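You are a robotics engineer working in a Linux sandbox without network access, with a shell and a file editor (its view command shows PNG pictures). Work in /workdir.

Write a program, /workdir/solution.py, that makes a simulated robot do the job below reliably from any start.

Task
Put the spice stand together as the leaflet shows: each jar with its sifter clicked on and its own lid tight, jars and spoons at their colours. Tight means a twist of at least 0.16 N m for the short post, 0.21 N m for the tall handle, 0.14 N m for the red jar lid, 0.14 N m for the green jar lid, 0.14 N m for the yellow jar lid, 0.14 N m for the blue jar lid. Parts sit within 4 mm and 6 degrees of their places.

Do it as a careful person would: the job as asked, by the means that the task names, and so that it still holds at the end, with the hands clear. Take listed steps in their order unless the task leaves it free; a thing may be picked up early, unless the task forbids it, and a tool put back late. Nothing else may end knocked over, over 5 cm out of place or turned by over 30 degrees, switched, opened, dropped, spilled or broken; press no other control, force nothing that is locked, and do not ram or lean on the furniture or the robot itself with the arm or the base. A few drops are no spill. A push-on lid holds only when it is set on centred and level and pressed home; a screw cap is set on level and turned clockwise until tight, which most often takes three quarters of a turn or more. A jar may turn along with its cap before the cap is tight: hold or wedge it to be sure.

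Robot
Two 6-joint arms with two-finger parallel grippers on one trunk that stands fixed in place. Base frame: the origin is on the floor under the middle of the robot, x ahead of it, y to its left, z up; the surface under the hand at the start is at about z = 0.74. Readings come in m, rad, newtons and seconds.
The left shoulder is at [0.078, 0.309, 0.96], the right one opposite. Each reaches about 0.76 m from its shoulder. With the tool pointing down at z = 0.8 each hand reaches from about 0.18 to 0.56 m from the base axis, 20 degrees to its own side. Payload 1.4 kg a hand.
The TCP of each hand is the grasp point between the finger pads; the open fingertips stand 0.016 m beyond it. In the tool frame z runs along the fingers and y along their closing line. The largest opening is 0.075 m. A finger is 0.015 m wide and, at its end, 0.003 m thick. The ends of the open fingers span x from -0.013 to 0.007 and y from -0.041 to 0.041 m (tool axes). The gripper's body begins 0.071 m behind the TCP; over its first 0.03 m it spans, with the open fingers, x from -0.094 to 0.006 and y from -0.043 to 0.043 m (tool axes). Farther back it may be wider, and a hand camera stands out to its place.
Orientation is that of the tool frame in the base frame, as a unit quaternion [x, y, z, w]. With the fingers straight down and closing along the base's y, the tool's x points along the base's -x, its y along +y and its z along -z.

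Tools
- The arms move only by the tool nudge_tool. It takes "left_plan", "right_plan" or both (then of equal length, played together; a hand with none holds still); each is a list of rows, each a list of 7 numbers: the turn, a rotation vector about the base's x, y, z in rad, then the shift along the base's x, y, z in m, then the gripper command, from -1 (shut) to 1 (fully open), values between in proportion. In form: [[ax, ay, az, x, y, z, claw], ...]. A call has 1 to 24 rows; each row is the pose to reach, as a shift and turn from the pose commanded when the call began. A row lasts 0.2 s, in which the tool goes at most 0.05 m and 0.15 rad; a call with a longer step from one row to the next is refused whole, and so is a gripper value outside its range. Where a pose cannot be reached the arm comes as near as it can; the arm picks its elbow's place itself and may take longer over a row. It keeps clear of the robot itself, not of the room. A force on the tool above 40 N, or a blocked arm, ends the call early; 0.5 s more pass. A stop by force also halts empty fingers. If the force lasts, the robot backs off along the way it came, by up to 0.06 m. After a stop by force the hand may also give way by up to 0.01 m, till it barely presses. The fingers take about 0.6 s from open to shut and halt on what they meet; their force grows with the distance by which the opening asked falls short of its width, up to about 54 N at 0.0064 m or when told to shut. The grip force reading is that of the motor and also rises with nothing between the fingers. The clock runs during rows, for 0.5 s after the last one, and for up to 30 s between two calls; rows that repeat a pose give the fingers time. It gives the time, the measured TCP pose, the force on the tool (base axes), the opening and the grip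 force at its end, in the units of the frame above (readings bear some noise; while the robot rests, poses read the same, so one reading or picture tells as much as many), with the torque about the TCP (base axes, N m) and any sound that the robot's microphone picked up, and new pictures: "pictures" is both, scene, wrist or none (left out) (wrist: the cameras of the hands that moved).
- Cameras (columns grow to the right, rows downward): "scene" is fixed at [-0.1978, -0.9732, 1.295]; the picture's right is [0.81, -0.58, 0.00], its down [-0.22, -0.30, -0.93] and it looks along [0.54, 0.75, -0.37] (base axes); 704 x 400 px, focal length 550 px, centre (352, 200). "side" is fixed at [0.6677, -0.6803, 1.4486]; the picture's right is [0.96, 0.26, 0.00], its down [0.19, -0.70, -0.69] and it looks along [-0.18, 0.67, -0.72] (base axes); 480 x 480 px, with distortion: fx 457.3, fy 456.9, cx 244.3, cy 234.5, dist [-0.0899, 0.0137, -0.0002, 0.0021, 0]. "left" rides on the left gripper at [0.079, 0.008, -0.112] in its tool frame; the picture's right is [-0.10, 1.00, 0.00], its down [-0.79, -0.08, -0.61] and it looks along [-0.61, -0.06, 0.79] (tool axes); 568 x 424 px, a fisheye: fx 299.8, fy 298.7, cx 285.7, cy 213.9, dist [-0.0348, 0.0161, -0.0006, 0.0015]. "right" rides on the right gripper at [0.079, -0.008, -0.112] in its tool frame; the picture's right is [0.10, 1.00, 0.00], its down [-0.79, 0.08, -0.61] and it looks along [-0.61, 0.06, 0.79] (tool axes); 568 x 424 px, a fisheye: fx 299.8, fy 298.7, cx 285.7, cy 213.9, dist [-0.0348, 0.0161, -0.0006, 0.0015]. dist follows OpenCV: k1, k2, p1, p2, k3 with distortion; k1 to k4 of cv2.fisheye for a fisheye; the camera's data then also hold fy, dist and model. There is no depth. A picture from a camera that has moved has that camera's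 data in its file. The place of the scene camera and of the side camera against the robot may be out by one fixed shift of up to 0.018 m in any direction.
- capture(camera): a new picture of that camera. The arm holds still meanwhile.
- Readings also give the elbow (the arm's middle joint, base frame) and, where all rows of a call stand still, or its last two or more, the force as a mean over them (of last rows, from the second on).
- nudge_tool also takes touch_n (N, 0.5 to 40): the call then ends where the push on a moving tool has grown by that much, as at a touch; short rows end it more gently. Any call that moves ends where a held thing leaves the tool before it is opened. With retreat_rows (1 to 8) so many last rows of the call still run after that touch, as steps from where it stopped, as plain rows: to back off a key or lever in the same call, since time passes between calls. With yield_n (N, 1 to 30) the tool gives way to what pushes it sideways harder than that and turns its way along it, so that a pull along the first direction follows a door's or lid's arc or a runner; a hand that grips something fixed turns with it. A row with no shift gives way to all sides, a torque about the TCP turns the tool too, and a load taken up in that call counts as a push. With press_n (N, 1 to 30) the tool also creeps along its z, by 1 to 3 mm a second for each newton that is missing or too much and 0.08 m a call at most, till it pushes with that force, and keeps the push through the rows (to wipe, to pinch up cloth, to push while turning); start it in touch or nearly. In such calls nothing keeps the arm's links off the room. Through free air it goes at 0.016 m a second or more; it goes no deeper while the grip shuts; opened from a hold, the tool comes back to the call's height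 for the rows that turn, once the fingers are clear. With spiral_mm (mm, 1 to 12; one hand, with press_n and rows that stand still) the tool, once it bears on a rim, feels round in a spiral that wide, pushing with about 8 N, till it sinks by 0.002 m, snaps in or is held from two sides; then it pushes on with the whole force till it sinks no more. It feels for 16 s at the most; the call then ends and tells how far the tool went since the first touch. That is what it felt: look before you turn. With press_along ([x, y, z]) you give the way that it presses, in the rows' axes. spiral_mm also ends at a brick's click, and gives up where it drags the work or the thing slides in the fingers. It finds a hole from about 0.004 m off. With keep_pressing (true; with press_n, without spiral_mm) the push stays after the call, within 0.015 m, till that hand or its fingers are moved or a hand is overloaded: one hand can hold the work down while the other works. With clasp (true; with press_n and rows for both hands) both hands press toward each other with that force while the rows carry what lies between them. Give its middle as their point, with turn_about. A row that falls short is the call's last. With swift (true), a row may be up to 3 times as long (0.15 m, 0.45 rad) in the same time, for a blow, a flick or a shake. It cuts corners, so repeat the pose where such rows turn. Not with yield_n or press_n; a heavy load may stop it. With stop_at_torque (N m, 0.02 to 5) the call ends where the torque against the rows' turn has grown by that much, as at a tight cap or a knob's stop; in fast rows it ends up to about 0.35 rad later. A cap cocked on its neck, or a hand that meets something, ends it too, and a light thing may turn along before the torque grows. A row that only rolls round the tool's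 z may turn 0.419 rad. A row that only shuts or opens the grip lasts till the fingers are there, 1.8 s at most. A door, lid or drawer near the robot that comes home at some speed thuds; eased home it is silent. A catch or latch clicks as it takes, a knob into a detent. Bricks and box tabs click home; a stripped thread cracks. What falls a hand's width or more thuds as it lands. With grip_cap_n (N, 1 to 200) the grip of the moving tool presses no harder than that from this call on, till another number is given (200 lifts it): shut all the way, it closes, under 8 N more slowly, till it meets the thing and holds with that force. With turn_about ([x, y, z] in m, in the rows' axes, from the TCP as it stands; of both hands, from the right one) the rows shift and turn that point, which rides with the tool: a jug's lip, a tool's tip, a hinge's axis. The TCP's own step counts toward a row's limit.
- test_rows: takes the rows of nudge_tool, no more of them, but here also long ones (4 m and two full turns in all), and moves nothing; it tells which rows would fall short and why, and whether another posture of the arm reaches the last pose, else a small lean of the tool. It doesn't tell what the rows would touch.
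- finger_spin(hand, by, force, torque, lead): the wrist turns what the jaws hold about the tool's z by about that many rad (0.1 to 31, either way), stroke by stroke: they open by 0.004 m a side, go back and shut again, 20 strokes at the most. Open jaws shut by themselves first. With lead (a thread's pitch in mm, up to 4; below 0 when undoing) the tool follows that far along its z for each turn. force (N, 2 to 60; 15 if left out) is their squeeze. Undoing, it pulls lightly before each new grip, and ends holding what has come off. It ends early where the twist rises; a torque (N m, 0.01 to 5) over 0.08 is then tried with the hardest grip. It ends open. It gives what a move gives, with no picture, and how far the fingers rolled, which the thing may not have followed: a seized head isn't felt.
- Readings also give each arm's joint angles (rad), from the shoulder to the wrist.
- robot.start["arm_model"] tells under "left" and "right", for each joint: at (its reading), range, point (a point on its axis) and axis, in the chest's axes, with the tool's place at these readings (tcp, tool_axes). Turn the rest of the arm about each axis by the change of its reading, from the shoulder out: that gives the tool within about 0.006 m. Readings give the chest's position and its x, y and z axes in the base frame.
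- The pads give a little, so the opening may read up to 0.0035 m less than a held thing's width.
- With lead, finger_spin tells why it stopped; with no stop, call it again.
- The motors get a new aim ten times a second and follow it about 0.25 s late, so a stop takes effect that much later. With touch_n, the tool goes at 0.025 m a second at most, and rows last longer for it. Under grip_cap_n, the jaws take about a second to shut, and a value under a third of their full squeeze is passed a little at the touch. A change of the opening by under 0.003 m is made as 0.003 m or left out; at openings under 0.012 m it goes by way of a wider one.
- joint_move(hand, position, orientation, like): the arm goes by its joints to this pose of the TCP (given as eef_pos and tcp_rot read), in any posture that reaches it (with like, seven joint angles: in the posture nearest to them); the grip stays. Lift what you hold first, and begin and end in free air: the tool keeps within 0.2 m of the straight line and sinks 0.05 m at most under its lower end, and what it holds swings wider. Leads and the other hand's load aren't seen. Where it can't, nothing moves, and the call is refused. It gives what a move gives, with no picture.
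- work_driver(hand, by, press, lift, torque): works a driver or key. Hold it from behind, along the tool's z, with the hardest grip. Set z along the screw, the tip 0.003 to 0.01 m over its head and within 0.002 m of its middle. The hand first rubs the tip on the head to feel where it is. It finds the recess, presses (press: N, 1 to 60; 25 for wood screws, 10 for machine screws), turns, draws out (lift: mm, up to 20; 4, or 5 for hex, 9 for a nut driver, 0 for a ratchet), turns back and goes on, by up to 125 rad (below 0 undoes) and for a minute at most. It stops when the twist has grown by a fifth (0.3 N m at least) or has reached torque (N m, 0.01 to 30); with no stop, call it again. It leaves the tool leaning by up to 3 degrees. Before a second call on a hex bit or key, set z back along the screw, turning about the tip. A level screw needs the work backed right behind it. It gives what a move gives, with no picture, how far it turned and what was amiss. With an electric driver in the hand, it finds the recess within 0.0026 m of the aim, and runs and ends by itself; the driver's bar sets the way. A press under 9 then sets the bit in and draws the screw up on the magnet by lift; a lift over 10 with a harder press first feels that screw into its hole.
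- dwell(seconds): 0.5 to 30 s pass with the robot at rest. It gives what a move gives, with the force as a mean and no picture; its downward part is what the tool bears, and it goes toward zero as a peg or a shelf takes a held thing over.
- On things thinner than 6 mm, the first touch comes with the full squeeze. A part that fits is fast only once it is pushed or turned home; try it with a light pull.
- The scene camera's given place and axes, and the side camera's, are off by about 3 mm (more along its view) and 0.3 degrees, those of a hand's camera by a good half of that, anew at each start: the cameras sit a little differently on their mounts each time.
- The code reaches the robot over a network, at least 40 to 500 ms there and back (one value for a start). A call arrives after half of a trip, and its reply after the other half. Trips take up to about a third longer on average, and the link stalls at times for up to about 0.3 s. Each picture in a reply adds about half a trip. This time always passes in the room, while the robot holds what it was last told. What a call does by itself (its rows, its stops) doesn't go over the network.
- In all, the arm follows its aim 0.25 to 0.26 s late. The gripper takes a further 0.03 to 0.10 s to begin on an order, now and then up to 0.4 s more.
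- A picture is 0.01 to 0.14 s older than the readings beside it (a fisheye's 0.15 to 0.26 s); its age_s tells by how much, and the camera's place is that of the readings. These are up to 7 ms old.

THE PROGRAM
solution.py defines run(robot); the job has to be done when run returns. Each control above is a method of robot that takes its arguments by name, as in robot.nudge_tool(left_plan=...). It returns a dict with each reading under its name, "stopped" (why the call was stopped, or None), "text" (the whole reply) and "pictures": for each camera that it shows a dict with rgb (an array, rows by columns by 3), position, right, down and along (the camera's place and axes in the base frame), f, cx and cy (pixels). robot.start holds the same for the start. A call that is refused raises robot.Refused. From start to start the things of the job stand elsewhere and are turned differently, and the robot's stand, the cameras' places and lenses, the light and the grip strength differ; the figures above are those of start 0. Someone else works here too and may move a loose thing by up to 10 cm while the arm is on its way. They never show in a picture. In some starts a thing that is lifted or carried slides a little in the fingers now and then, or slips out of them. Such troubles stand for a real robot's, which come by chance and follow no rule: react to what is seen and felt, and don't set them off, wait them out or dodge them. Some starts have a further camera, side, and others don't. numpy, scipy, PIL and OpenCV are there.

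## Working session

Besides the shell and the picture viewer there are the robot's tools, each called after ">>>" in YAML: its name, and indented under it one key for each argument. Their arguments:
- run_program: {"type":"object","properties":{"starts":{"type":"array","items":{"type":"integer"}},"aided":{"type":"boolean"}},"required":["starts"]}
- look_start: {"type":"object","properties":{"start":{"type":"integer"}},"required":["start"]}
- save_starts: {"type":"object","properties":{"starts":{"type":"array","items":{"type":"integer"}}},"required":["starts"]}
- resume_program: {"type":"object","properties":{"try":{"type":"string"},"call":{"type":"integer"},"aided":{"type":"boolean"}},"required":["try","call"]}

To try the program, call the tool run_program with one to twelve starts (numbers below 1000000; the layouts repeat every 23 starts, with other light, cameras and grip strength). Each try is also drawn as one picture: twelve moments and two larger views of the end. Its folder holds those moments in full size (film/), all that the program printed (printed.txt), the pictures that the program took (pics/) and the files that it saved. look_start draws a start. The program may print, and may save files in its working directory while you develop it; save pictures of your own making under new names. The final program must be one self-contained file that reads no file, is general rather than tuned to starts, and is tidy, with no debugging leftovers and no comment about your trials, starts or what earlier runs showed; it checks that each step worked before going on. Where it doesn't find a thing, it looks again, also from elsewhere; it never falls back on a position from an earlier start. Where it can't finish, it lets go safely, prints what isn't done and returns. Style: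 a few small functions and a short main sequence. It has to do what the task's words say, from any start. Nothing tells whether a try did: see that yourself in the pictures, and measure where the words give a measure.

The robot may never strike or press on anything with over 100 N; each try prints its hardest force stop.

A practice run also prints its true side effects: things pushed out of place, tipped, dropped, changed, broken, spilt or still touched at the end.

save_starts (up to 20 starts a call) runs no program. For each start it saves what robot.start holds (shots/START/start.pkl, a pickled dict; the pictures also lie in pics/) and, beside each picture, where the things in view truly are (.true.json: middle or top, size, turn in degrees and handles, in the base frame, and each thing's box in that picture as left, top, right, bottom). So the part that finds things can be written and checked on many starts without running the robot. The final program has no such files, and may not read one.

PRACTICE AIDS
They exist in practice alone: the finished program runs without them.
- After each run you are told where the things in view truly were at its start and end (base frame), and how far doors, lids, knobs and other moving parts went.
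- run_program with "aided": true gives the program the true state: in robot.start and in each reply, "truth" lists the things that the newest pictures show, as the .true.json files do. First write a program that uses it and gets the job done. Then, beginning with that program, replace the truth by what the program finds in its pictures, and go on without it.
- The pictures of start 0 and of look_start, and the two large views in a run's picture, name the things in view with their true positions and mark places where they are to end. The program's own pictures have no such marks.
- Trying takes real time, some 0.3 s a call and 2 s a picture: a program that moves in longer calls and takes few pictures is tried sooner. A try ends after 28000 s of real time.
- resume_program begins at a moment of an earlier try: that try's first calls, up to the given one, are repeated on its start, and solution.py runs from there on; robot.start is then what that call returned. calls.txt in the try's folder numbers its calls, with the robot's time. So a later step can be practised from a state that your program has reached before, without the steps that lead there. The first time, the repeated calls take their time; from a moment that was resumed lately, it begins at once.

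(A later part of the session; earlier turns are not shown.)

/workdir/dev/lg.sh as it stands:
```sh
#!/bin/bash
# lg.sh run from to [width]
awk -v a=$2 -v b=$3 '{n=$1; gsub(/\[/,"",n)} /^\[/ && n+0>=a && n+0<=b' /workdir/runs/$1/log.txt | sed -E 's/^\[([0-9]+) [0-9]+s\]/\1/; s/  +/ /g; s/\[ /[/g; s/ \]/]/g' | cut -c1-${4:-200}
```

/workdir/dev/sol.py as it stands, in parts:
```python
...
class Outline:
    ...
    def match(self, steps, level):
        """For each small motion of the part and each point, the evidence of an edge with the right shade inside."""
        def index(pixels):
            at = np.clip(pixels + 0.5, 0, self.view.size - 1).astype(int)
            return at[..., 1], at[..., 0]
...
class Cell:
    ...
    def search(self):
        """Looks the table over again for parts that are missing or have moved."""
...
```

>>> run_program:
  starts: [0,3,5,6,8,10]

```text
start 0: the program ran to its end; ended at 2296 s after 1146 calls; force stops 0; side effects: none; picture: runs/036_start0/film.png
truly, at the start (base frame, m): spice stand base middle [0.499, -0.066, 0.754], turned -89.0 degrees; holder plate middle [0.664, 0.133, 0.763], turned -87.0 degrees; paprika spice jar middle [0.364, -0.202, 0.785], turned 170.0 degrees; red measuring spoon middle [0.369, 0.142, 0.746], turned -170.0 degrees; sage spice jar middle [0.476, -0.197, 0.785], turned -96.0 degrees; green measuring spoon middle [0.432, 0.171, 0.746], turned -176.0 degrees; mustard spice jar middle [0.598, -0.253, 0.785], turned -66.0 degrees; yellow measuring spoon middle [0.493, 0.155, 0.745], turned 179.0 degrees; allspice spice jar middle [0.63, -0.095, 0.785], turned -21.0 degrees; blue measuring spoon middle [0.54, 0.166, 0.745], turned 168.0 degrees; short post middle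 [0.728, -0.205, 0.753], turned -90.0 degrees; tall handle middle [0.718, -0.025, 0.753], turned 13.0 degrees; white sifter middle [0.372, 0.044, 0.744], turned -84.0 degrees; red jar lid middle [0.588, -0.339, 0.75], turned -97.0 degrees; white sifter middle [0.45, 0.058, 0.744], turned 82.0 degrees; green jar lid middle [0.696, -0.314, 0.75], turned -90.0 degrees
truly, at the end (base frame, m): spice stand base middle [0.45, -0.073, 0.754], turned -88.0 degrees; holder plate middle [0.451, -0.074, 0.807], turned -144.0 degrees; paprika spice jar middle [0.442, -0.124, 0.801], turned 161.0 degrees; red measuring spoon middle [0.369, 0.142, 0.746], turned -170.0 degrees; sage spice jar middle [0.5, -0.081, 0.801], turned -60.0 degrees; green measuring spoon middle [0.432, 0.171, 0.746], turned -176.0 degrees; mustard spice jar middle [0.457, -0.024, 0.802], turned -44.0 degrees; yellow measuring spoon middle [0.493, 0.155, 0.745], turned 179.0 degrees; allspice spice jar middle [0.63, -0.363, 0.763], turned 175.0 degrees; blue measuring spoon middle [0.54, 0.166, 0.745], turned 168.0 degrees; short post middle [0.45, -0.073, 0.786], turned 90.0 degrees; tall handle middle [0.45, -0.073, 0.853], turned 148.0 degrees; white sifter middle [0.372, 0.044, 0.744], turned -84.0 degrees; red jar lid middle [0.575, -0.338, 0.75], turned -98.0 degrees; white sifter middle [0.45, 0.058, 0.744], turned 82.0 degrees; green jar lid middle [0.581, -0.133, 0.75], turned -30.0 degrees
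[254 560s] TROUBLE the post does not enter its seat
[832 1665s] TROUBLE no free way for the right arm
[888 1761s] TROUBLE the right arm was stopped
[961 1913s] TROUBLE the blue jar or its place is not in sight
[998 1988s] TROUBLE the blue jar or its place is not in sight
[1036 2071s] TROUBLE the blue jar or its place is not in sight
[1073 2145s] TROUBLE the blue jar or its place is not in sight
[1110 2225s] TROUBLE the blue jar or its place is not in sight
[1146 2296s] TROUBLE the blue jar or its place is not in sight
[1146 2296s] GAVE UP blue jar

start 3: the program ran to its end; ended at 2768 s after 1416 calls; force stops 0; side effects: none; picture: runs/036_start3/film.png
truly, at the start (base frame, m): spice stand base middle [0.458, -0.016, 0.754], turned 177.0 degrees; holder plate middle [0.68, 0.173, 0.763], turned -93.0 degrees; paprika spice jar middle [0.394, -0.178, 0.785], turned -97.0 degrees; red measuring spoon middle [0.374, 0.198, 0.746], turned 175.0 degrees; sage spice jar middle [0.54, -0.203, 0.785], turned -83.0 degrees; green measuring spoon middle [0.437, 0.21, 0.746], turned 180.0 degrees; mustard spice jar middle [0.609, -0.112, 0.785], turned -9.0 degrees; yellow measuring spoon middle [0.486, 0.19, 0.745], turned 171.0 degrees; allspice spice jar middle [0.71, -0.112, 0.785], turned -97.0 degrees; blue measuring spoon middle [0.547, 0.22, 0.745], turned -172.0 degrees; short post middle [0.64, -0.015, 0.753], turned -180.0 degrees; tall handle middle [0.682, 0.042, 0.753], turned -98.0 degrees; white sifter middle [0.38, 0.105, 0.744], turned 90.0 degrees; red jar lid middle [0.595, -0.275, 0.75], turned 17.0 degrees; white sifter middle [0.444, 0.105, 0.744], turned 90.0 degrees; green jar lid middle [0.73, -0.252, 0.75], turned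 -89.0 degrees
truly, at the end (base frame, m): spice stand base middle [0.416, -0.039, 0.754], turned -178.0 degrees; holder plate middle [0.416, -0.04, 0.807], turned -163.0 degrees; paprika spice jar middle [0.392, -0.084, 0.802], turned 142.0 degrees; red measuring spoon middle [0.355, -0.063, 0.812], turned -144.0 degrees; sage spice jar middle [0.46, -0.063, 0.801], turned -150.0 degrees; green measuring spoon middle [0.437, 0.21, 0.746], turned 180.0 degrees; mustard spice jar middle [0.441, 0.003, 0.801], turned -57.0 degrees; yellow measuring spoon middle [0.486, 0.19, 0.745], turned 171.0 degrees; allspice spice jar middle [0.372, -0.015, 0.801], turned 133.0 degrees; blue measuring spoon middle [0.547, 0.22, 0.745], turned -172.0 degrees; short post middle [0.416, -0.039, 0.786], turned -53.0 degrees; tall handle middle [0.416, -0.039, 0.853], turned 180.0 degrees; white sifter middle [0.393, -0.086, 0.846], turned 68.0 degrees; red jar lid middle [0.393, -0.085, 0.843], turned -176.0 degrees; white sifter middle [0.372, -0.015, 0.845], turned 5.0 degrees; green jar lid middle [0.46, -0.063, 0.842], turned 143.0 degrees
[481 969s] TROUBLE something has been moved
[1404 2756s] TROUBLE the red spoon does not sit in its place
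[1406 2758s] TROUBLE no hand can bring the red spoon to its place
[1408 2760s] TROUBLE no hand can bring the red spoon to its place
[1410 2762s] TROUBLE no hand can bring the red spoon to its place
[1412 2764s] TROUBLE no hand can bring the red spoon to its place
[1414 2766s] TROUBLE no hand can bring the red spoon to its place
[1416 2768s] TROUBLE no hand can bring the red spoon to its place
[1416 2768s] GAVE UP red spoon

start 5: the program ran to its end; ended at 1979 s after 1086 calls; force stops 0; side effects: sc post is still touched; picture: runs/036_start5/film.png
truly, at the start (base frame, m): spice stand base middle [0.451, -0.004, 0.754], turned -42.0 degrees; holder plate middle [0.414, 0.244, 0.763], turned -45.0 degrees; paprika spice jar middle [0.385, -0.132, 0.785], turned 7.0 degrees; red measuring spoon middle [0.233, 0.015, 0.746], turned -147.0 degrees; sage spice jar middle [0.496, -0.14, 0.785], turned -49.0 degrees; green measuring spoon middle [0.231, 0.104, 0.746], turned -135.0 degrees; mustard spice jar middle [0.556, -0.089, 0.785], turned -20.0 degrees; yellow measuring spoon middle [0.265, 0.147, 0.745], turned -130.0 degrees; allspice spice jar middle [0.637, -0.003, 0.785], turned -143.0 degrees; blue measuring spoon middle [0.317, 0.171, 0.745], turned -135.0 degrees; short post middle [0.576, 0.144, 0.753], turned -50.0 degrees; tall handle middle [0.436, -0.207, 0.753], turned 171.0 degrees; white sifter middle [0.292, -0.074, 0.744], turned 105.0 degrees; red jar lid middle [0.647, -0.147, 0.75], turned 137.0 degrees; white sifter middle [0.31, 0.035, 0.744], turned 135.0 degrees; green jar lid middle [0.683, -0.058, 0.75], turned 107.0 degrees
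truly, at the end (base frame, m): spice stand base middle [0.411, 0.027, 0.754], turned -39.0 degrees; holder plate middle [0.414, 0.244, 0.763], turned -45.0 degrees; paprika spice jar middle [0.385, -0.132, 0.785], turned 7.0 degrees; red measuring spoon middle [0.233, 0.015, 0.746], turned -147.0 degrees; sage spice jar middle [0.496, -0.14, 0.785], turned -49.0 degrees; green measuring spoon middle [0.231, 0.104, 0.746], turned -135.0 degrees; mustard spice jar middle [0.556, -0.089, 0.785], turned -20.0 degrees; yellow measuring spoon middle [0.265, 0.147, 0.745], turned -130.0 degrees; allspice spice jar middle [0.637, -0.003, 0.785], turned -143.0 degrees; blue measuring spoon middle [0.317, 0.171, 0.745], turned -135.0 degrees; short post middle [0.408, 0.034, 0.798], turned 161.0 degrees; tall handle middle [0.436, -0.207, 0.753], turned 171.0 degrees; white sifter middle [0.292, -0.074, 0.744], turned 105.0 degrees; red jar lid middle [0.647, -0.147, 0.75], turned 137.0 degrees; white sifter middle [0.492, -0.207, 0.744], turned 87.0 degrees; green jar lid middle [0.683, -0.058, 0.75], turned 107.0 degrees
[281 558s] TROUBLE the post does not enter its seat
[426 817s] TROUBLE the post does not enter its seat
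[564 1068s] TROUBLE the post does not enter its seat
[694 1298s] TROUBLE the post does not enter its seat
[846 1575s] TROUBLE the post does not enter its seat
[958 1759s] TROUBLE the post does not enter its seat
[1086 1979s] TROUBLE the post does not enter its seat
[1086 1979s] GAVE UP post

start 6: the program ran to its end; ended at 2109 s after 814 calls; force stops 0; side effects: none; picture: runs/036_start6/film.png
truly, at the start (base frame, m): spice stand base middle [0.486, -0.017, 0.754], turned -92.0 degrees; holder plate middle [0.69, 0.156, 0.763], turned -91.0 degrees; paprika spice jar middle [0.398, -0.204, 0.785], turned 97.0 degrees; red measuring spoon middle [0.377, 0.192, 0.746], turned -172.0 degrees; sage spice jar middle [0.466, -0.167, 0.785], turned -101.0 degrees; green measuring spoon middle [0.437, 0.21, 0.746], turned 180.0 degrees; mustard spice jar middle [0.544, -0.171, 0.785], turned -61.0 degrees; yellow measuring spoon middle [0.493, 0.22, 0.745], turned 178.0 degrees; allspice spice jar middle [0.717, -0.217, 0.785], turned -170.0 degrees; blue measuring spoon middle [0.57, 0.217, 0.745], turned -178.0 degrees; short post middle [0.622, -0.054, 0.753], turned 39.0 degrees; tall handle middle [0.725, -0.121, 0.753], turned -89.0 degrees; white sifter middle [0.355, -0.002, 0.744], turned -116.0 degrees; red jar lid middle [0.541, -0.271, 0.75], turned 141.0 degrees; white sifter middle [0.446, 0.109, 0.744], turned 91.0 degrees; green jar lid middle [0.626, -0.285, 0.75], turned -74.0 degrees
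truly, at the end (base frame, m): spice stand base middle [0.431, 0.013, 0.754], turned -99.0 degrees; holder plate middle [0.431, 0.014, 0.807], turned -48.0 degrees; paprika spice jar middle [0.398, -0.204, 0.785], turned 97.0 degrees; red measuring spoon middle [0.377, 0.192, 0.746], turned -172.0 degrees; sage spice jar middle [0.466, -0.167, 0.785], turned -101.0 degrees; green measuring spoon middle [0.437, 0.21, 0.746], turned 180.0 degrees; mustard spice jar middle [0.544, -0.171, 0.785], turned -61.0 degrees; yellow measuring spoon middle [0.493, 0.22, 0.745], turned 178.0 degrees; allspice spice jar middle [0.717, -0.217, 0.785], turned -170.0 degrees; blue measuring spoon middle [0.57, 0.217, 0.745], turned -178.0 degrees; short post middle [0.431, 0.013, 0.786], turned -141.0 degrees; tall handle middle [0.422, 0.058, 0.8], turned 8.0 degrees; white sifter middle [0.534, 0.157, 0.744], turned 98.0 degrees; red jar lid middle [0.541, -0.271, 0.75], turned 141.0 degrees; white sifter middle [0.371, -0.123, 0.744], turned 35.0 degrees; green jar lid middle [0.626, -0.285, 0.75], turned -74.0 degrees
[364 853s] TROUBLE the handle does not sit in its place
[443 1075s] TROUBLE the handle or its place is not in sight
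[513 1278s] TROUBLE the handle or its place is not in sight
[588 1492s] TROUBLE the handle or its place is not in sight
[666 1710s] TROUBLE the handle or its place is not in sight
[740 1914s] TROUBLE the handle or its place is not in sight
[814 2109s] TROUBLE the handle or its place is not in sight
[814 2109s] GAVE UP handle

start 8: the program ran to its end; ended at 1817 s after 953 calls; force stops 0; side effects: none; picture: runs/036_start8/film.png
truly, at the start (base frame, m): spice stand base middle [0.455, -0.075, 0.754], turned -90.0 degrees; holder plate middle [0.604, 0.124, 0.763], turned -93.0 degrees; paprika spice jar middle [0.33, -0.174, 0.785], turned 176.0 degrees; red measuring spoon middle [0.327, 0.164, 0.746], turned -172.0 degrees; sage spice jar middle [0.41, -0.212, 0.785], turned 175.0 degrees; green measuring spoon middle [0.387, 0.16, 0.746], turned 180.0 degrees; mustard spice jar middle [0.479, -0.206, 0.785], turned -97.0 degrees; yellow measuring spoon middle [0.435, 0.166, 0.745], turned -177.0 degrees; allspice spice jar middle [0.637, -0.148, 0.785], turned -77.0 degrees; blue measuring spoon middle [0.488, 0.168, 0.745], turned -179.0 degrees; short post middle [0.654, -0.055, 0.753], turned 97.0 degrees; tall handle middle [0.732, -0.295, 0.753], turned -94.0 degrees; white sifter middle [0.322, -0.022, 0.744], turned 119.0 degrees; red jar lid middle [0.512, -0.324, 0.75], turned 80.0 degrees; white sifter middle [0.383, 0.044, 0.744], turned 76.0 degrees; green jar lid middle [0.556, -0.224, 0.75], turned 83.0 degrees
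truly, at the end (base frame, m): spice stand base middle [0.453, -0.073, 0.754], turned -95.0 degrees; holder plate middle [0.454, -0.072, 0.807], turned -134.0 degrees; paprika spice jar middle [0.454, -0.123, 0.801], turned -11.0 degrees; red measuring spoon middle [0.327, 0.164, 0.746], turned -172.0 degrees; sage spice jar middle [0.504, -0.073, 0.801], turned -153.0 degrees; green measuring spoon middle [0.387, 0.16, 0.746], turned 180.0 degrees; mustard spice jar middle [0.454, -0.023, 0.801], turned 41.0 degrees; yellow measuring spoon middle [0.435, 0.166, 0.745], turned -177.0 degrees; allspice spice jar middle [0.403, -0.074, 0.801], turned -90.0 degrees; blue measuring spoon middle [0.488, 0.168, 0.745], turned -179.0 degrees; short post middle [0.453, -0.073, 0.786], turned 110.0 degrees; tall handle middle [0.453, -0.073, 0.853], turned 130.0 degrees; white sifter middle [0.454, -0.123, 0.845], turned 154.0 degrees; red jar lid middle [0.512, -0.324, 0.75], turned 80.0 degrees; white sifter middle [0.403, -0.074, 0.845], turned 47.0 degrees; green jar lid middle [0.556, -0.224, 0.75], turned 83.0 degrees
[759 1423s] TROUBLE the sifter does not click
[766 1437s] TROUBLE the sifter is not where it was
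[804 1517s] TROUBLE the sifter or its place is not in sight
[840 1586s] TROUBLE the sifter or its place is not in sight
[878 1666s] TROUBLE the sifter or its place is not in sight
[915 1740s] TROUBLE the sifter or its place is not in sight
[953 1817s] TROUBLE the sifter or its place is not in sight
[953 1817s] GAVE UP sifter

start 10: the program ran to its end; ended at 4535 s after 2343 calls; force stops 0; side effects: none; picture: runs/036_start10/film.png
truly, at the start (base frame, m): spice stand base middle [0.505, -0.025, 0.754], turned -90.0 degrees; holder plate middle [0.678, 0.175, 0.763], turned -93.0 degrees; paprika spice jar middle [0.394, -0.17, 0.785], turned -128.0 degrees; red measuring spoon middle [0.364, 0.197, 0.746], turned -177.0 degrees; sage spice jar middle [0.473, -0.214, 0.785], turned -80.0 degrees; green measuring spoon middle [0.43, 0.218, 0.746], turned 167.0 degrees; mustard spice jar middle [0.545, -0.159, 0.785], turned -81.0 degrees; yellow measuring spoon middle [0.488, 0.213, 0.745], turned 180.0 degrees; allspice spice jar middle [0.633, -0.161, 0.785], turned -178.0 degrees; blue measuring spoon middle [0.551, 0.22, 0.745], turned 180.0 degrees; short post middle [0.685, -0.044, 0.753], turned -143.0 degrees; tall handle middle [0.625, -0.012, 0.753], turned -18.0 degrees; white sifter middle [0.372, 0.038, 0.744], turned 176.0 degrees; red jar lid middle [0.54, -0.231, 0.75], turned 84.0 degrees; white sifter middle [0.426, 0.115, 0.744], turned 96.0 degrees; green jar lid middle [0.641, -0.258, 0.75], turned 29.0 degrees
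truly, at the end (base frame, m): spice stand base middle [0.484, -0.043, 0.754], turned -111.0 degrees; holder plate middle [0.484, -0.042, 0.807], turned -155.0 degrees; paprika spice jar middle [0.466, -0.088, 0.801], turned -100.0 degrees; red measuring spoon middle [0.427, -0.073, 0.812], turned -132.0 degrees; sage spice jar middle [0.53, -0.058, 0.801], turned -85.0 degrees; green measuring spoon middle [0.514, -0.101, 0.809], turned -21.0 degrees; mustard spice jar middle [0.501, 0.004, 0.801], turned -101.0 degrees; yellow measuring spoon middle [0.544, -0.014, 0.806], turned 143.0 degrees; allspice spice jar middle [0.438, -0.025, 0.801], turned 38.0 degrees; blue measuring spoon middle [0.456, 0.02, 0.804], turned -132.0 degrees; short post middle [0.484, -0.043, 0.786], turned -77.0 degrees; tall handle middle [0.484, -0.043, 0.853], turned -169.0 degrees; white sifter middle [0.466, -0.088, 0.845], turned -177.0 degrees; red jar lid middle [0.466, -0.088, 0.842], turned -53.0 degrees; white sifter middle [0.438, -0.025, 0.845], turned -45.0 degrees; green jar lid middle [0.53, -0.058, 0.842], turned 172.0 degrees
[237 472s] TROUBLE the post does not enter its seat
[266 533s] TROUBLE something has been moved
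[475 937s] TROUBLE the left arm was stopped
[920 1820s] TROUBLE the red jar does not enter its seat
[2293 4437s] TROUBLE the blue spoon does not enter its seat
[2343 4535s] END real 5952 cpu 136 pics 628 moves 5166 MB 223
```

```bash
cd /workdir
for s in 0 3 5 6 8 10; do grep MOUNT runs/036_start$s/log.txt | tail -1; done; ls runs/036_start10 | head -30
```

```text
[1112 2229s] MOUNT blue jar real 2355 cpu 82 pics 405 moves 1849 MB 222
[1416 2768s] MOUNT red spoon real 3592 cpu 93 pics 421 moves 3059 MB 216
[972 1783s] MOUNT post real 2118 cpu 67 pics 294 moves 1734 MB 243
[742 1917s] MOUNT handle real 1745 cpu 111 pics 387 moves 1223 MB 226
[917 1743s] MOUNT sifter real 1962 cpu 80 pics 367 moves 1494 MB 216
[2307 4464s] MOUNT blue spoon real 5871 cpu 134 pics 615 moves 5100 MB 223
calls.txt
ck_0058s.pkl
ck_0099.pkl
ck_0252.pkl
ck_0297.pkl
ck_0457.pkl
ck_0512.pkl
ck_0545.pkl
ck_0739.pkl
ck_0934.pkl
ck_0967.pkl
ck_0997.pkl
ck_1027.pkl
ck_1058.pkl
ck_1095.pkl
ck_1129.pkl
ck_1163.pkl
ck_1211.pkl
ck_1401.pkl
ck_1618.pkl
ck_1821.pkl
ck_2034.pkl
ck_2078.pkl
ck_2116.pkl
ck_2148.pkl
ck_2307.pkl
film
film.png
log.txt
pics
```

View /workdir/runs/036_start10/film.png

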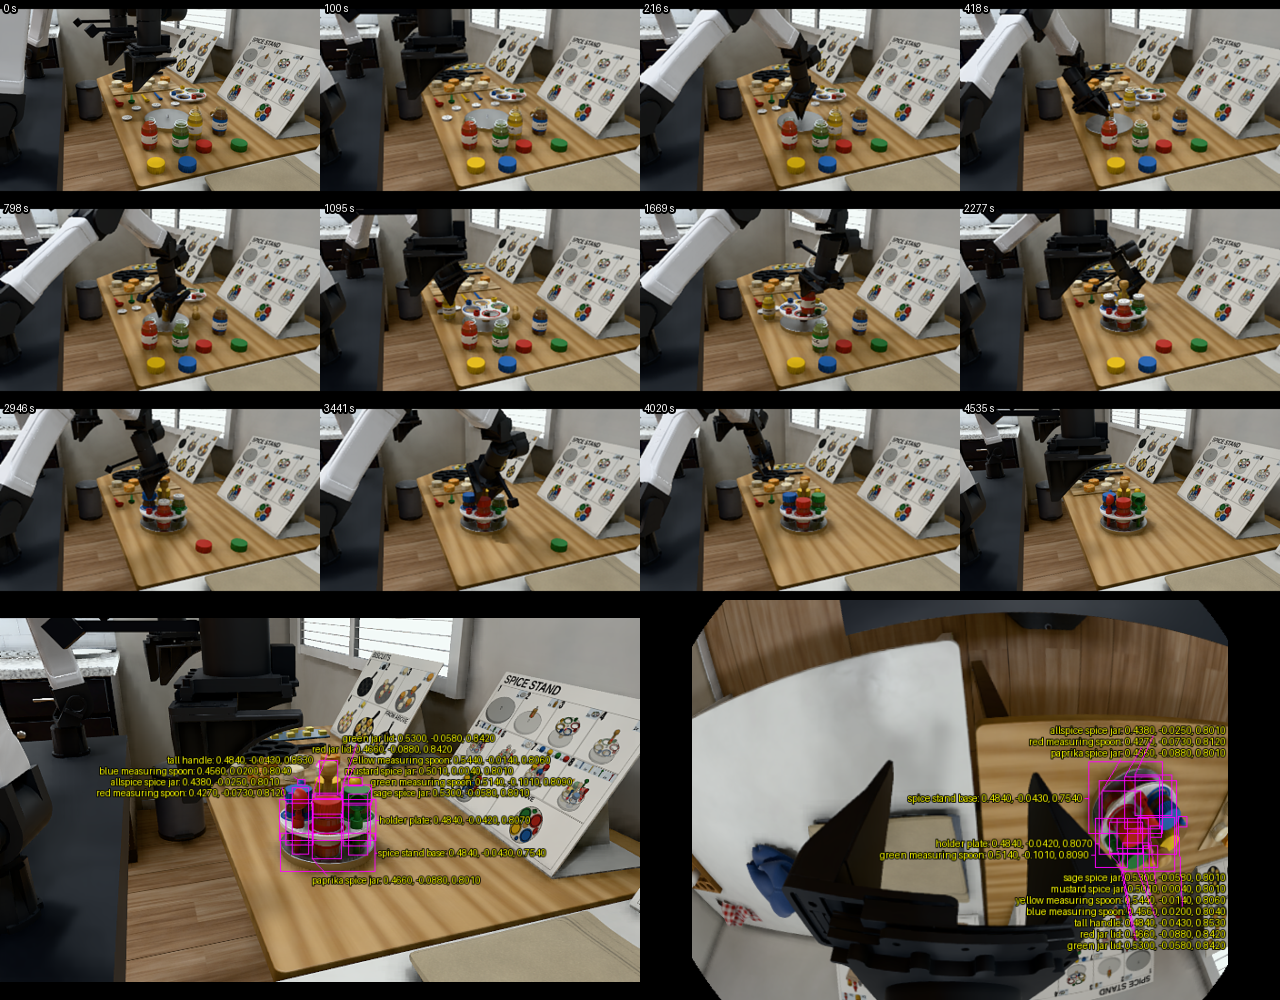

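```bash
cd /workdir && dev/lg.sh 036_start5 0 200 150 | grep -v "^[0-9]* settle" | cut -c1-130 | head -120
```

```text
38 find handle 0.49 [0.45, -0.202] axis -91 16
45 look handle 0.82 moved [0.1 0. -0.] 0.2deg low:
45 look handle 0.78 moved [-0.2 -0.1 -0.] 0.1deg low:
45 look handle 0.90 moved [-0.1 -0.1 0.] 0.1deg low:
45 find post 0.37 [0.586, 0.152] axis -49 16
55 look post 0.70 moved [0.1 0.6 -0.] 0.3deg low:
55 look post 0.57 moved [-0.2 0.2 0.1] 0.0deg low:
55 look post 0.80 moved [0.1 -0.2 -0.] 0.1deg low:
55 SURVEY [] real 138 cpu 23 pics 27 moves 63 MB 216
55 MOVE berth r sifter h5 t-0 p0 i0 -> up [0.51, -0.2]
58 look sifter 0.78 moved [0. -0.1 0.1] 0.0deg low:
60 look sifter 0.93 moved [-0. -0. 0.] 0.0deg low:
62 look sifter 0.97 moved [-0. -0. -0.] 0.0deg low:
67 grip 36.3 F 21
69 look sifter 1.00 moved [2.2 -0.3 -1.7] 8.9deg low: yellow lid 0.25
71 look sifter 0.63 moved [0.3 0.3 0.9] 1.7deg low:
74 look red jar 0.58 moved [0. -0. 0.1] 0.0deg low:
77 look sifter 0.26 moved [0.5 -0.7 0.3] 0.1deg low:
79 push at [60.9 121.4 -83.5] F [-5.0, -1.0, 3.2]
83 look sifter 0.84 moved [-1.6 2.4 0.] 0.0deg low:
83 MOVE berth r sifter h5 t-0 p0 i0 -> up [0.35, -0.1]
87 look sifter 0.79 moved [-0. -0. -0.1] 0.0deg low:
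89 look sifter 0.93 moved [-0. 0. -0.] 0.0deg low:
91 look sifter 0.87 moved [0. 0.1 -0.1] 0.0deg low:
93 grip 36.1 F 21
95 look sifter 1.00 moved [-0. 0.1 -0.4] 0.5deg low:
97 look sifter 1.00 moved [0.4 -0.8 -0.2] 0.2deg low:
99 look sifter 0.67 moved [-0.3 -0.8 -1.1] 0.2deg low:
101 push at [297.6 101.2 -89.3] F [-5.7, -1.8, 6.7]
105 look sifter 0.88 moved [0.9 -0.5 -0.] 0.0deg low:
105 MOVE berth l base h23 t-15 p15 i0 -> up [0.41, 0.04]
109 look base 0.88 moved [-0.1 0.1 0.] 0.0deg low:
111 look base 0.78 moved [-0.1 0.1 0.1] 0.0deg low:
113 look base 0.75 moved [0. -0.1 -0.] 0.0deg low: sifter 0.40
115 grip 7.0 F 54
116 push [-4. 3. 1.] off [7.7 -3.9 -0.9] rot [-1.6 -1.8 0.9] F [9.9, -4.9, -4.2] Mz 0.10 axis 0.10
120 look base 0.95 moved [1.4 -0.7 -0.1] 0.0deg low:
120 MOUNT post real 248 cpu 29 pics 50 moves 144 MB 216
120 MOVE l post h30 t-105 p21 i15 -> lying [0.58, 0.02] 
122 look post 0.78 moved [-0.1 0.1 -0.1] 0.0deg low:
124 look post 0.86 moved [-0.1 -0.1 -0.1] 0.0deg low:
126 look post 0.88 moved [0. -0. 0.1] 0.0deg low:
129 look post 0.86 moved [-0. -0. 0.] 0.1deg low:
131 grip 25.6 F 32
133 look post 0.92 moved [0.3 1.1 -0.9] 1.4deg low:
136 look post 0.76 moved [1.1 0.9 -0.1] 0.4deg low:
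138 push at [-152.2 12.2 -2.8] F [-1.9, 1.9, 5.1]
142 look post 0.76 moved [-1.6 1.7 -0.1] 0.2deg low:
142 MOVE l post h30 t53 p40 i15 -> up [0.42, 0.03] last
145 look post 0.85 moved [-0. -0.1 0.1] 0.2deg low: blue lid 0.25
147 look post 0.75 moved [0. 0. -0.] 0.0deg low:
149 look post 0.78 moved [-0. -0.1 0.1] 0.0deg low: sifter 0.29
152 look post 0.80 moved [-0.1 -0. 0.1] 0.1deg low: sifter 0.14
154 grip 25.4 F 32
156 look post 0.86 moved [-0.1 -0.3 -0.5] 0.5deg low:
159 look post 0.94 moved [1.8 1.7 0.2] 1.1deg low:
161 look post 0.91 moved [0.5 1.2 -0.5] 0.3deg low: sifter 0.43
163 look post 0.97 moved [-0.3 -0.7 0.1] 0.1deg low:
165 push at [1.2 1.3 8.] F [-1.7, 1.8, 4.1]
166 push at [1.3 1.2 7.5] F [-2.1, 2.3, 5.7]
167 push at [1.4 1. 7.3] F [-2.3, 5.2, 4.9]
168 push at [1.2 0.8 7.2] F [-3.0, 3.0, 4.4]
169 push at [1.3 0.9 7.1] F [-2.6, 3.4, 4.5]
170 push at [1. 0.8 7.1] F [-4.6, 5.0, 5.6]
171 push at [1.2 0.5 6.8] F [-2.6, 2.5, 5.4]
172 look post 0.94 moved [1. 0.2 1.5] 1.8deg low:
175 look post 0.97 moved [1.1 1.3 -1.8] 1.4deg low:
180 push at [0.3 -0.4 14.4] F [-1.3, 3.9, 5.1]
181 push at [0.3 -0.1 14.4] F [-1.6, 1.3, 4.9]
182 push at [0.3 -0.2 14.3] F [-0.9, 2.2, 5.0]
183 push at [0.6 1.3 14.2] F [-1.0, 1.3, 2.5]
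184 push at [-0.2 0.4 14.2] F [-1.0, 1.4, 3.6]
185 push at [2.1 -3.2 13.5] F [-1.7, 2.8, 6.0]
186 push at [-0.6 0.8 14.6] F [-1.7, 3.4, 4.6]
187 push at [0.6 -1.6 13.8] F [-1.4, 4.3, 4.5]
188 push at [0. 1. 14.2] F [-1.2, 4.5, 4.4]
189 push at [-1.4 1.7 14.5] F [-1.9, 2.6, 4.3]
190 push at [0.6 -2.3 13.6] F [-0.1, -0.9, 3.4]
191 push at [0.2 -0.6 14.3] F [-1.2, 3.5, 4.3]
192 push at [-1.4 -0. 14.2] F [-1.2, 2.0, 5.1]
193 push at [0.7 -2.3 13.6] F [-0.5, 2.6, 4.3]
194 push at [-2. 3.1 14.7] F [-0.7, 2.9, 4.6]
195 push at [0.9 -3. 13.6] F [-1.1, -0.1, 2.8]
196 look post 0.97 moved [1.2 0.6 1.4] 1.2deg low:
199 look post 0.94 moved [-1.1 0.1 -1.4] 0.4deg low:
```

```bash
cd /workdir && cat > dev/pk.py <<'E'
"""compact log: pk.py run a b ; pecks are merged into one line"""
import sys,re
run,a,b=sys.argv[1],int(sys.argv[2]),int(sys.argv[3]); pk=[]; full=len(sys.argv)>4
def flush():
    if pk: print('  pecks',' '.join(pk)); pk.clear()
for l in open(f'/workdir/runs/{run}/log.txt'):
    m=re.match(r'\[(\d+) (\d+)s\]\s*(.*)',l)
    if not m or not a<=int(m[1])<=b: continue
    t=re.sub(r'\s+',' ',m[3]).replace('[ ','[').replace(' ]',']')
    if t.startswith('push at'):
        v=[float(x) for x in re.search(r'\[(.*?)\]',t)[1].split()]; pk.append('%.1f,%.1f,%.1f'%tuple(v) if full else '%.1f'%v[2]); continue
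    if t.startswith('settle'): continue
    flush(); print(m[1],t.replace(' low:','').replace('moved ','')[:150] if t.endswith('low:') else t.replace('moved ','')[:150])
flush()
E
python3 dev/pk.py 036_start5 196 570 | head -90
```

```text
196 look post 0.97 [1.2 0.6 1.4] 1.2deg
199 look post 0.94 [-1.1 0.1 -1.4] 0.4deg
  pecks 14.4 14.4 13.6 14.3 14.2 14.2 14.6 13.8 14.1 14.5 11.4 7.8 7.3 7.4 7.4 7.2 7.7 6.8
221 look post 0.89 [0.6 -0.6 0.7] 0.8deg
224 look post 0.94 [0.9 1.3 -1.4] 0.8deg
  pecks 13.9 13.8 13.5 12.3 7.7 7.2 7.0 7.1 6.7
239 look post 0.91 [0. -0. 1.] 0.2deg
242 look post 0.94 [-0.4 0.3 -1.1] 0.2deg
  pecks 13.5 13.7 14.1 14.2 14.1 13.7 10.6 7.5 7.2 7.4 7.6 7.4 6.9
257 look post 0.91 [0.1 -0.3 0.9] 0.2deg
260 look post 0.97 [0.2 0.7 -1.1] 0.2deg
  pecks 13.6 14.1 13.4 13.5 12.9 13.2 14.1 13.1 13.7 14.0 13.2 14.2 13.6 13.3 14.2 13.3
280 look post 0.97 [0.4 0.5 0.7] 0.9deg
281 TROUBLE the post does not enter its seat
287 look post 0.86 [-0.4 -1.5 0.8] 0.3deg
289 look post 0.82 [-0.1 0.4 0.2] 0.4deg
  pecks -2.5
295 look post 0.85 [0.7 -0.4 -0.] 0.2deg low: sifter 0.18
295 MOUNT post real 607 cpu 40 pics 91 moves 451 MB 243
295 MOVE l post h30 t53 p40 i15 -> up [0.42, 0.03] last
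297 look post 0.83 [0.1 -0.4 0.] 0.1deg low: blue lid 0.32 sifter 0.48
299 look post 0.76 [-0. 0. -0.] 0.0deg
301 look post 0.81 [-0. 0.1 0.] 0.0deg low: sifter 0.24
305 look post 0.88 [-0.1 0. 0.1] 0.0deg low: sifter 0.14
307 grip 25.4 F 36
309 look post 0.89 [-0.1 -0.2 0.6] 0.2deg
312 look post 0.91 [1.5 1.9 -0.3] 1.2deg
314 look post 0.89 [-0.3 0. -0.5] 0.2deg
316 look post 0.92 [-0.2 -0.2 0.8] 0.3deg
  pecks 13.5 13.9 13.8 14.0 13.9 13.8 14.0 13.9 13.6 13.9 13.9 13.8 13.9 13.9 14.0 13.7
335 look post 0.91 [0.8 0.6 1.2] 0.2deg
338 look post 0.82 [0.3 1.2 -0.8] 0.4deg
  pecks 13.5 8.0 7.4 7.5 7.3 7.3 6.9
348 look post 1.00 [0.5 -1.2 1.3] 1.6deg
351 look post 0.91 [1.3 0.7 -1.3] 1.8deg
  pecks 14.3 14.3 14.6 14.5 14.4 14.5 14.2 13.9 14.0 14.2 14.1 7.9 7.7 6.8
369 look post 0.91 [0.3 0.5 0.6] 1.1deg
372 look post 0.94 [1.1 0.7 -1.1] 1.6deg
  pecks 14.3 14.4 14.3 14.5 14.4 13.8 14.2 14.0 14.2 14.3 14.1 14.3 14.3 13.9 14.2 13.5
393 look post 0.97 [1.1 1.7 0.8] 0.9deg
396 look post 0.97 [-0.2 0.8 -0.8] 0.1deg
  pecks 14.0 7.8 7.4 7.6 7.4 7.2 7.6 7.0 7.2 7.4 7.4 7.1 7.1 7.1 7.4 7.3 7.2
416 look post 1.00 [-0.3 -1.6 0.5] 0.3deg
419 look post 1.00 [0.9 1.1 -1.4] 1.3deg
  pecks 12.0 7.9 6.5 6.5
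425 look post 0.97 [1. 0.7 0.5] 1.1deg
426 TROUBLE the post does not enter its seat
433 look post 0.94 [1. -0.2 -0.7] 1.6deg
435 look yellow jar 0.80 [-0.1 0. -0.] 0.0deg
437 look post 0.82 [0.2 -0.1 0.6] 0.9deg
  pecks -3.0
443 look post 0.84 [0.4 1.1 -0.1] 0.2deg
443 MOUNT post real 980 cpu 46 pics 138 moves 772 MB 243
443 MOVE l post h30 t53 p37 i0 -> up [0.42, 0.03] last
445 look post 0.73 [0.2 0. -0.] 0.2deg
447 look post 0.73 [0.2 0.1 0.] 0.1deg
449 look post 0.71 [-0.2 -0. 0.] 0.1deg
451 grip 25.5 F 33
453 look post 0.95 [-0.8 -0.1 0.4] 0.9deg
456 look post 0.95 [1.3 2.4 -0.3] 0.6deg
458 look post 0.94 [0.7 0.9 -0.3] 0.2deg
460 look post 0.95 [0.1 0.3 0.3] 0.1deg
  pecks 13.6 13.2 9.3 6.8 6.5
467 look post 0.94 [0.4 -0.3 0.9] 1.0deg
470 look post 0.97 [0.7 0.5 -0.4] 1.4deg
  pecks 14.1 13.9 13.6 13.7 14.3 14.1 14.3 13.6 13.9 14.0 13.9 14.0 13.7 13.5 14.2 13.6
493 look post 1.00 [0.6 0.2 1.] 1.2deg
496 look post 1.00 [0. 0.5 -0.5] 0.1deg
  pecks 14.6 14.6 11.6 8.0 7.7 7.8 7.6 7.2 8.0 7.4 7.5 7.7 7.7 8.2 8.2 8.2 8.6 8.0
517 look post 0.89 [-0.7 -1. 0.4] 2.2deg
520 look post 0.92 [0.1 0.3 -0.8] 0.5deg
  pecks 14.3 14.2 13.9 10.5 7.5 7.3 7.4 7.6 7.5 7.1 7.3 7.4 6.9
536 look post 0.94 [0.4 -0.5 0.7] 1.6deg
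539 look post 0.97 [-0.1 0.9 -0.8] 0.3deg
  pecks 14.0 13.5 13.9 13.7 13.5 10.2 7.0 6.9
549 look post 1.00 [0.3 -0.5 0.6] 1.1deg
552 look post 0.97 [1. 0.3 -0.4] 1.1deg
  pecks 13.9 11.8 8.2 7.5 7.5 7.5 7.3 6.8
563 look post 0.97 [0.6 0.7 0.6] 1.9deg
564 TROUBLE the post does not enter its seat
```

```bash
cd /workdir && cat > dev/pks.py <<'E'
"""all insertions of a kind: pks.py kind runs..."""
import sys,re,glob
kind=sys.argv[1]
for f in sorted(sum([glob.glob(f'/workdir/runs/{r}*/log.txt') for r in sys.argv[2:]],[])):
    cur=None; out=[]; on=False
    def flush():
        if out: print(f.split('/')[3][:3]+f.split('/')[3][9:].rjust(3),cur,' '.join(out)[:420]); out.clear()
    for l in open(f):
        m=re.match(r'\[(\d+) (\d+)s\]\s*(.*)',l)
        if not m: continue
        t=re.sub(r'\s+',' ',m[3]).replace('[ ','[').replace(' ]',']')
        if t.startswith('MOVE'): flush(); on=kind in t and t.endswith('last'); cur=m[1]+' '+' '.join(t.split(' ->')[0].split()[1:])
        if not on: continue
        if t.startswith('push at'): out.append('%.0f'%float(re.search(r'\[(.*?)\]',t)[1].split()[2]) if 'f' not in sys.argv else '%.1f'%float(re.search(r'\[(.*?)\]',t)[1].split()[2]))
        elif t.startswith('look') and out and out[-1]!='|': out.append('|')
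        elif t.startswith('CONFIRM'): out.append(t[t.index('['):]); on=False
        elif t.startswith('TROUBLE'): out.append('!'+t[8:40]); on=False
    flush()
E
python3 dev/pks.py post 034 036_start0 036_start3 036_start6 036_start8 036_start10 f; python3 dev/pks.py handle 034 036 f
```

```text
034 16 56 l post h30 tilt53 pitch37 incl0 13.6 9.6 6.7 6.6 | [0.5 0.6 5.1] tilt 0.8
034 17 56 r post h21 tilt42 pitch50 incl15 6.8 6.7 | [-0.1 0.8 5.2] tilt 0.7
034  9 113 l post h30 tilt42 pitch50 incl15 6.7 6.3 | [0.3 0.7 5.2] tilt 0.9
036  0 93 r post h51 t-65 p50 i45 11.9 11.5 11.3 11.1 11.6 11.3 11.4 11.6 10.8 12.0 11.6 11.1 12.0 11.4 11.6 12.3 | 12.2 12.4 12.0 11.8 12.1 11.3 11.9 12.0 11.8 12.2 12.0 11.4 12.5 11.5 11.6 11.9 | 12.4 12.5 12.3 12.4 12.8 12.4 12.3 12.9 12.1 12.7 12.1 12.1 12.9 12.0 12.8 12.9 | 12.8 12.5 13.0 12.3 12.7 12.0 13.0 12.8 12.4 13.1 12.2 12.7 12.9 12.2 12.5 12.7 | 15.9 14.8 14.9 14.2 15.3 14.0 14.0 15.7 14.8 14.4 15.4 14.3 14.7 15.5 14.8 15.5 14.5 | 14.7 
036  0 271 r post h30 t53 p37 i0 7.0 6.1 | 12.5 12.6 12.9 12.3 12.8 12.8 12.2 13.1 12.1 12.5 6.8 6.1 | 11.8 6.0 5.5 | [-0.2 0.9 4.7] tilt 1.4 
036 10 121 r post h30 t42 p48 i0 13.4 13.7 7.4 7.0 | 13.7 13.2 9.2 6.8 6.8 | 13.8 13.2 13.3 9.1 6.9 6.6 | 14.9 15.1 15.2 14.6 14.9 14.6 14.1 15.3 13.8 9.0 8.3 8.2 8.4 7.8 8.2 8.2 7.6 8.4 | 13.9 13.9 14.1 10.7 7.7 7.5 7.5 7.4 6.9 | 7.9 7.6 7.6 7.4 6.6 | !the post does not enter its seat
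036 10 252 r post h30 t-15 p15 i0 !something has been moved
036 10 297 r post h21 t-30 p30 i0 10.9 10.8 11.5 11.2 4.7 4.3 | [-0.2 0.3 5.] tilt 0.2 
036  3 68 r post h30 t42 p48 i0 13.4 11.5 6.5 6.4 | [0.3 -0.2 4.3] tilt 1.1 
036  6 142 l post h21 t42 p48 i0 12.1 12.4 6.4 5.6 | [-0. -0.1 4.5] tilt 0.9 
036  8 53 l post h51 t53 p46 i30 11.9 11.9 11.1 5.4 5.2 | [0.1 0.4 5.1] tilt 0.6 
034 16 233 r handle h46 tilt53 pitch34 incl0 6.2 5.3 | [0.1 0.2 5.3] tilt 0.5
034 17 245 r handle h84 tilt65 pitch36 incl30 !something has been moved
034 17 294 r handle h84 tilt65 pitch36 incl30 6.4 5.5 | [-0.1 -0.1 5.] tilt 0.2
034  9 309 r handle h84 tilt65 pitch26 incl15 12.7 6.3 5.0 | [-0.2 0.1 5.2] tilt 0.3
036  0 528 r handle h36 t-77 p45 i45 10.6 10.4 10.2 10.2 10.3 10.3 9.8 10.4 10.5 9.6 10.1 10.2 9.6 10.3 5.0 3.4 3.4 | [0.4 1.1 5.6] tilt 1.5 
036 10 564 r handle h36 t42 p45 i0 5.5 5.1 | [0.4 0.4 4.7] tilt 0.6 
036  3 257 r handle h46 t53 p37 i15 6.3 5.6 | [0.1 -0. 4.7] tilt 0.3 
036  6 313 r handle h84 t42 p47 i15 12.3 12.5 12.6 12.4 12.6 13.3 13.3 13.5 12.8 13.3 2.0 1.0 | [0. -0. 5.] tilt 0.0 BAD
036  8 305 r handle h84 t65 p26 i15 6.2 4.2 3.8 | [0.1 -0. 4.8] tilt 0.4 
```

```bash
cd /workdir && python3 dev/pk.py 036_start6 300 370 f; cat dev/sheet.py; python3 dev/sheet.py 036_start6 326 356 4 0.5
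```

```text
300 look plate 0.62 [0.3 0.3 -0.3] 0.4deg
  pecks 0.1,0.9,16.4 0.1,1.1,11.3 0.1,1.1,1.4 0.4,0.7,1.0
309 look plate 0.68 [-0. 0.1 -0.6] 0.3deg
313 look plate 0.75 [-0.1 0.8 0.9] 0.1deg
313 CONFIRM plate [0.4 0.5 0.9] tilt 0.2 
313 DONE plate
313 MOUNT handle real 725 cpu 45 pics 119 moves 537 MB 216
313 MOVE r handle h84 t42 p47 i15 -> up [0.43, 0.02] last
316 look handle 0.85 [0. -0. -0.] 0.0deg
318 look green jar 0.68 [0.1 0.1 -0.] 0.0deg low: handle 0.32
320 look handle 0.70 [0. 0.1 -0.] 0.0deg
322 look handle 0.91 [0. 0.1 -0.] 0.0deg
326 look handle 0.88 [0. 0. -0.] 0.0deg
328 grip 27.7 F 33
330 look handle -1.00 [0.4 -0.2 0.5] 0.1deg
333 look handle -1.00 [0.8 0.1 0.6] 0.1deg
335 look handle -1.00 [-0.5 -0.3 -0.2] 0.2deg
337 look handle -1.00 [-0.3 0.3 -0.] 0.0deg
  pecks 0.7,-1.8,12.3 3.0,-1.3,12.5 0.4,-1.0,12.6 1.7,-0.4,12.4 2.0,-0.3,12.6 0.4,-0.2,13.3 -0.0,0.3,13.3 -1.1,-0.2,13.5 0.8,-2.4,12.8 0.5,-0.5,13.3 1.6,5.4,2.0 2.0,3.3,1.0
351 look handle -1.00 [0.7 -0.2 0.6] 0.1deg
355 look handle 0.29 [-0. -0.1 -0.] 0.0deg
358 look handle 0.07 [0.1 0. 0.] 0.0deg
362 look handle 0.25 [-0.1 -0. 0.] 0.0deg
364 look handle 0.02 [-0.5 0.2 -0.1] 0.0deg
364 CONFIRM handle [0. -0. 5.] tilt 0.0 BAD
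364 TROUBLE the handle does not sit in its place
366 MOUNT handle real 855 cpu 48 pics 145 moves 637 MB 216
366 SEARCH
import sys,glob,cv2,numpy as np
# sheet.py run first last [cols] [scale]
run,a,b=sys.argv[1],int(sys.argv[2]),int(sys.argv[3]); cols=int(sys.argv[4]) if len(sys.argv)>4 else 3; sc=float(sys.argv[5]) if len(sys.argv)>5 else .6
ims=[cv2.resize(cv2.imread(f),None,fx=sc,fy=sc,interpolation=cv2.INTER_AREA) for f in sorted(glob.glob(f'/workdir/runs/{run}/v/*.jpg')) if a<=int(f[-8:-4])<=b][:16]
ims+=[ims[0]*0]*(-len(ims)%cols)
cv2.imwrite('/workdir/pics/sheet.jpg',np.vstack([np.hstack(ims[i:i+cols]) for i in range(0,len(ims),cols)]))
```

View /workdir/pics/sheet.jpg

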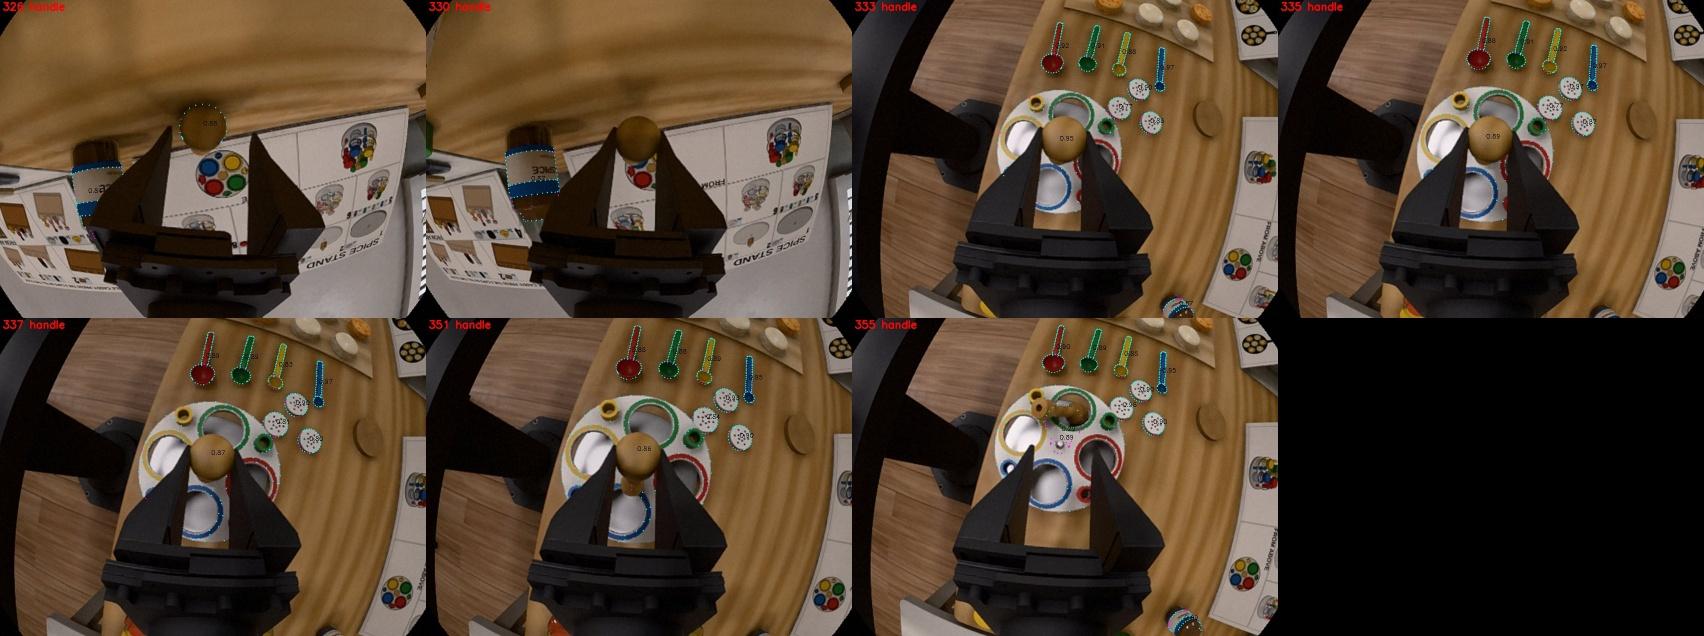

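```bash
cd /workdir && python3 dev/pk.py 036_start0 790 930 | cut -c1-220; python3 dev/sheet.py 036_start0 820 895 4 0.45
```

```text
792 look red jar 0.66 [-0.7 0.8 -2.2] 2.1deg
792 CONFIRM red jar [-1. -0.2 -2.2] tilt 2.1 
792 DONE red jar
792 MOUNT green jar real 1843 cpu 60 pics 250 moves 1514 MB 222
792 MOVE r green jar h64 t-12 p11 i0 -> up [0.5, -0.08] last
794 look green jar 0.71 [-0. -0. -0.] 0.0deg
796 look green jar 0.73 [0. 0. -0.] 0.0deg
799 grip 45.2 F 26
801 look green jar 0.78 [-1.4 -0. -0.1] 0.9deg
803 look green jar 0.75 [-1.1 -1.4 -1.6] 0.5deg low: red jar 0.47
805 look green jar 0.67 [0.4 -0.5 0.4] 0.2deg
807 look green jar 0.66 [0. 0. -0.3] 0.2deg
  pecks 41.8 33.4 25.0 12.2 0.2 -1.4 -1.1
817 look green jar 0.87 [0.2 -0.2 0.6] 0.1deg
821 look green jar 0.70 [0.4 0.6 -0.8] 0.8deg
821 CONFIRM green jar [-0.1 0.6 -0.8] tilt 0.8 
821 DONE green jar
821 MOUNT yellow jar real 1902 cpu 62 pics 265 moves 1557 MB 222
821 MOVE r yellow jar h64 t24 p24 i0 -> up [0.45, -0.02] last
824 look yellow jar 0.86 [-0. -0. 0.] 0.0deg
826 look yellow jar 0.59 [-0. -0. 0.] 0.0deg
830 grip 45.1 F 26
832 look yellow jar 0.77 [1.5 -3.2 0.2] 2.9deg
832 TROUBLE no free way for the right arm
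836 look yellow jar 0.68 [-1.5 2.6 -0.4] 1.8deg
838 look yellow jar 0.76 [-1. 1.7 -0.7] 1.5deg
  pecks -15.9
844 look yellow jar 0.63 [-0.4 0. 0.] 0.0deg
844 MOUNT yellow jar real 1940 cpu 64 pics 276 moves 1582 MB 222
844 MOVE r yellow jar h64 t24 p24 i0 -> up [0.45, -0.02] last
846 look yellow jar 0.80 [0.3 -0.1 0.] 0.0deg
848 look yellow jar 0.57 [0. 0. 0.] 0.0deg
854 grip 45.0 F 26
856 look yellow jar 0.69 [2.1 -2.6 3.4] 3.4deg
859 look yellow jar 0.82 [-1. 1.7 -2.6] 0.9deg
861 look yellow jar 0.78 [-0. -0.7 -1.1] 0.2deg
863 look yellow jar 0.71 [0.6 -1.2 -0.6] 0.2deg
  pecks 41.2 33.7 23.4 7.0 1.0 0.8
871 look yellow jar 0.72 [-0.2 -0.3 -0.8] 0.5deg low: green jar 0.43
875 look yellow jar 0.57 [0.4 -0.2 1.5] 0.7deg
875 CONFIRM yellow jar [0.5 0.2 1.4] tilt 0.7 
875 DONE yellow jar
875 MOUNT blue jar real 2003 cpu 67 pics 289 moves 1628 MB 222
875 MOVE r blue jar h64 t-45 p44 i0 -> up [0.4, -0.07] last
878 look blue jar 0.79 [-0.1 0. -0.] 0.1deg
880 look blue jar 0.73 [-0.1 0. 0.] 0.1deg
882 look blue jar 0.82 [-0.1 0. 0.] 0.1deg
884 grip 45.1 F 26
886 look blue jar 0.84 [-1.6 -0.6 -0.5] 0.9deg
887 robot: stopped in row 8 (right hand): the held thing left the tool; the commanded pose is now the measured one
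888 TROUBLE the right arm was stopped
891 SEARCH
927 find red lid 0.87 [0.567, -0.339] up 16
927 find blue jar 0.21 [0.826, 0.105] up 16
927 lost: ['blue jar']
927 MOUNT blue jar real 2085 cpu 70 pics 315 moves 1681 MB 222
927 SEARCH
```

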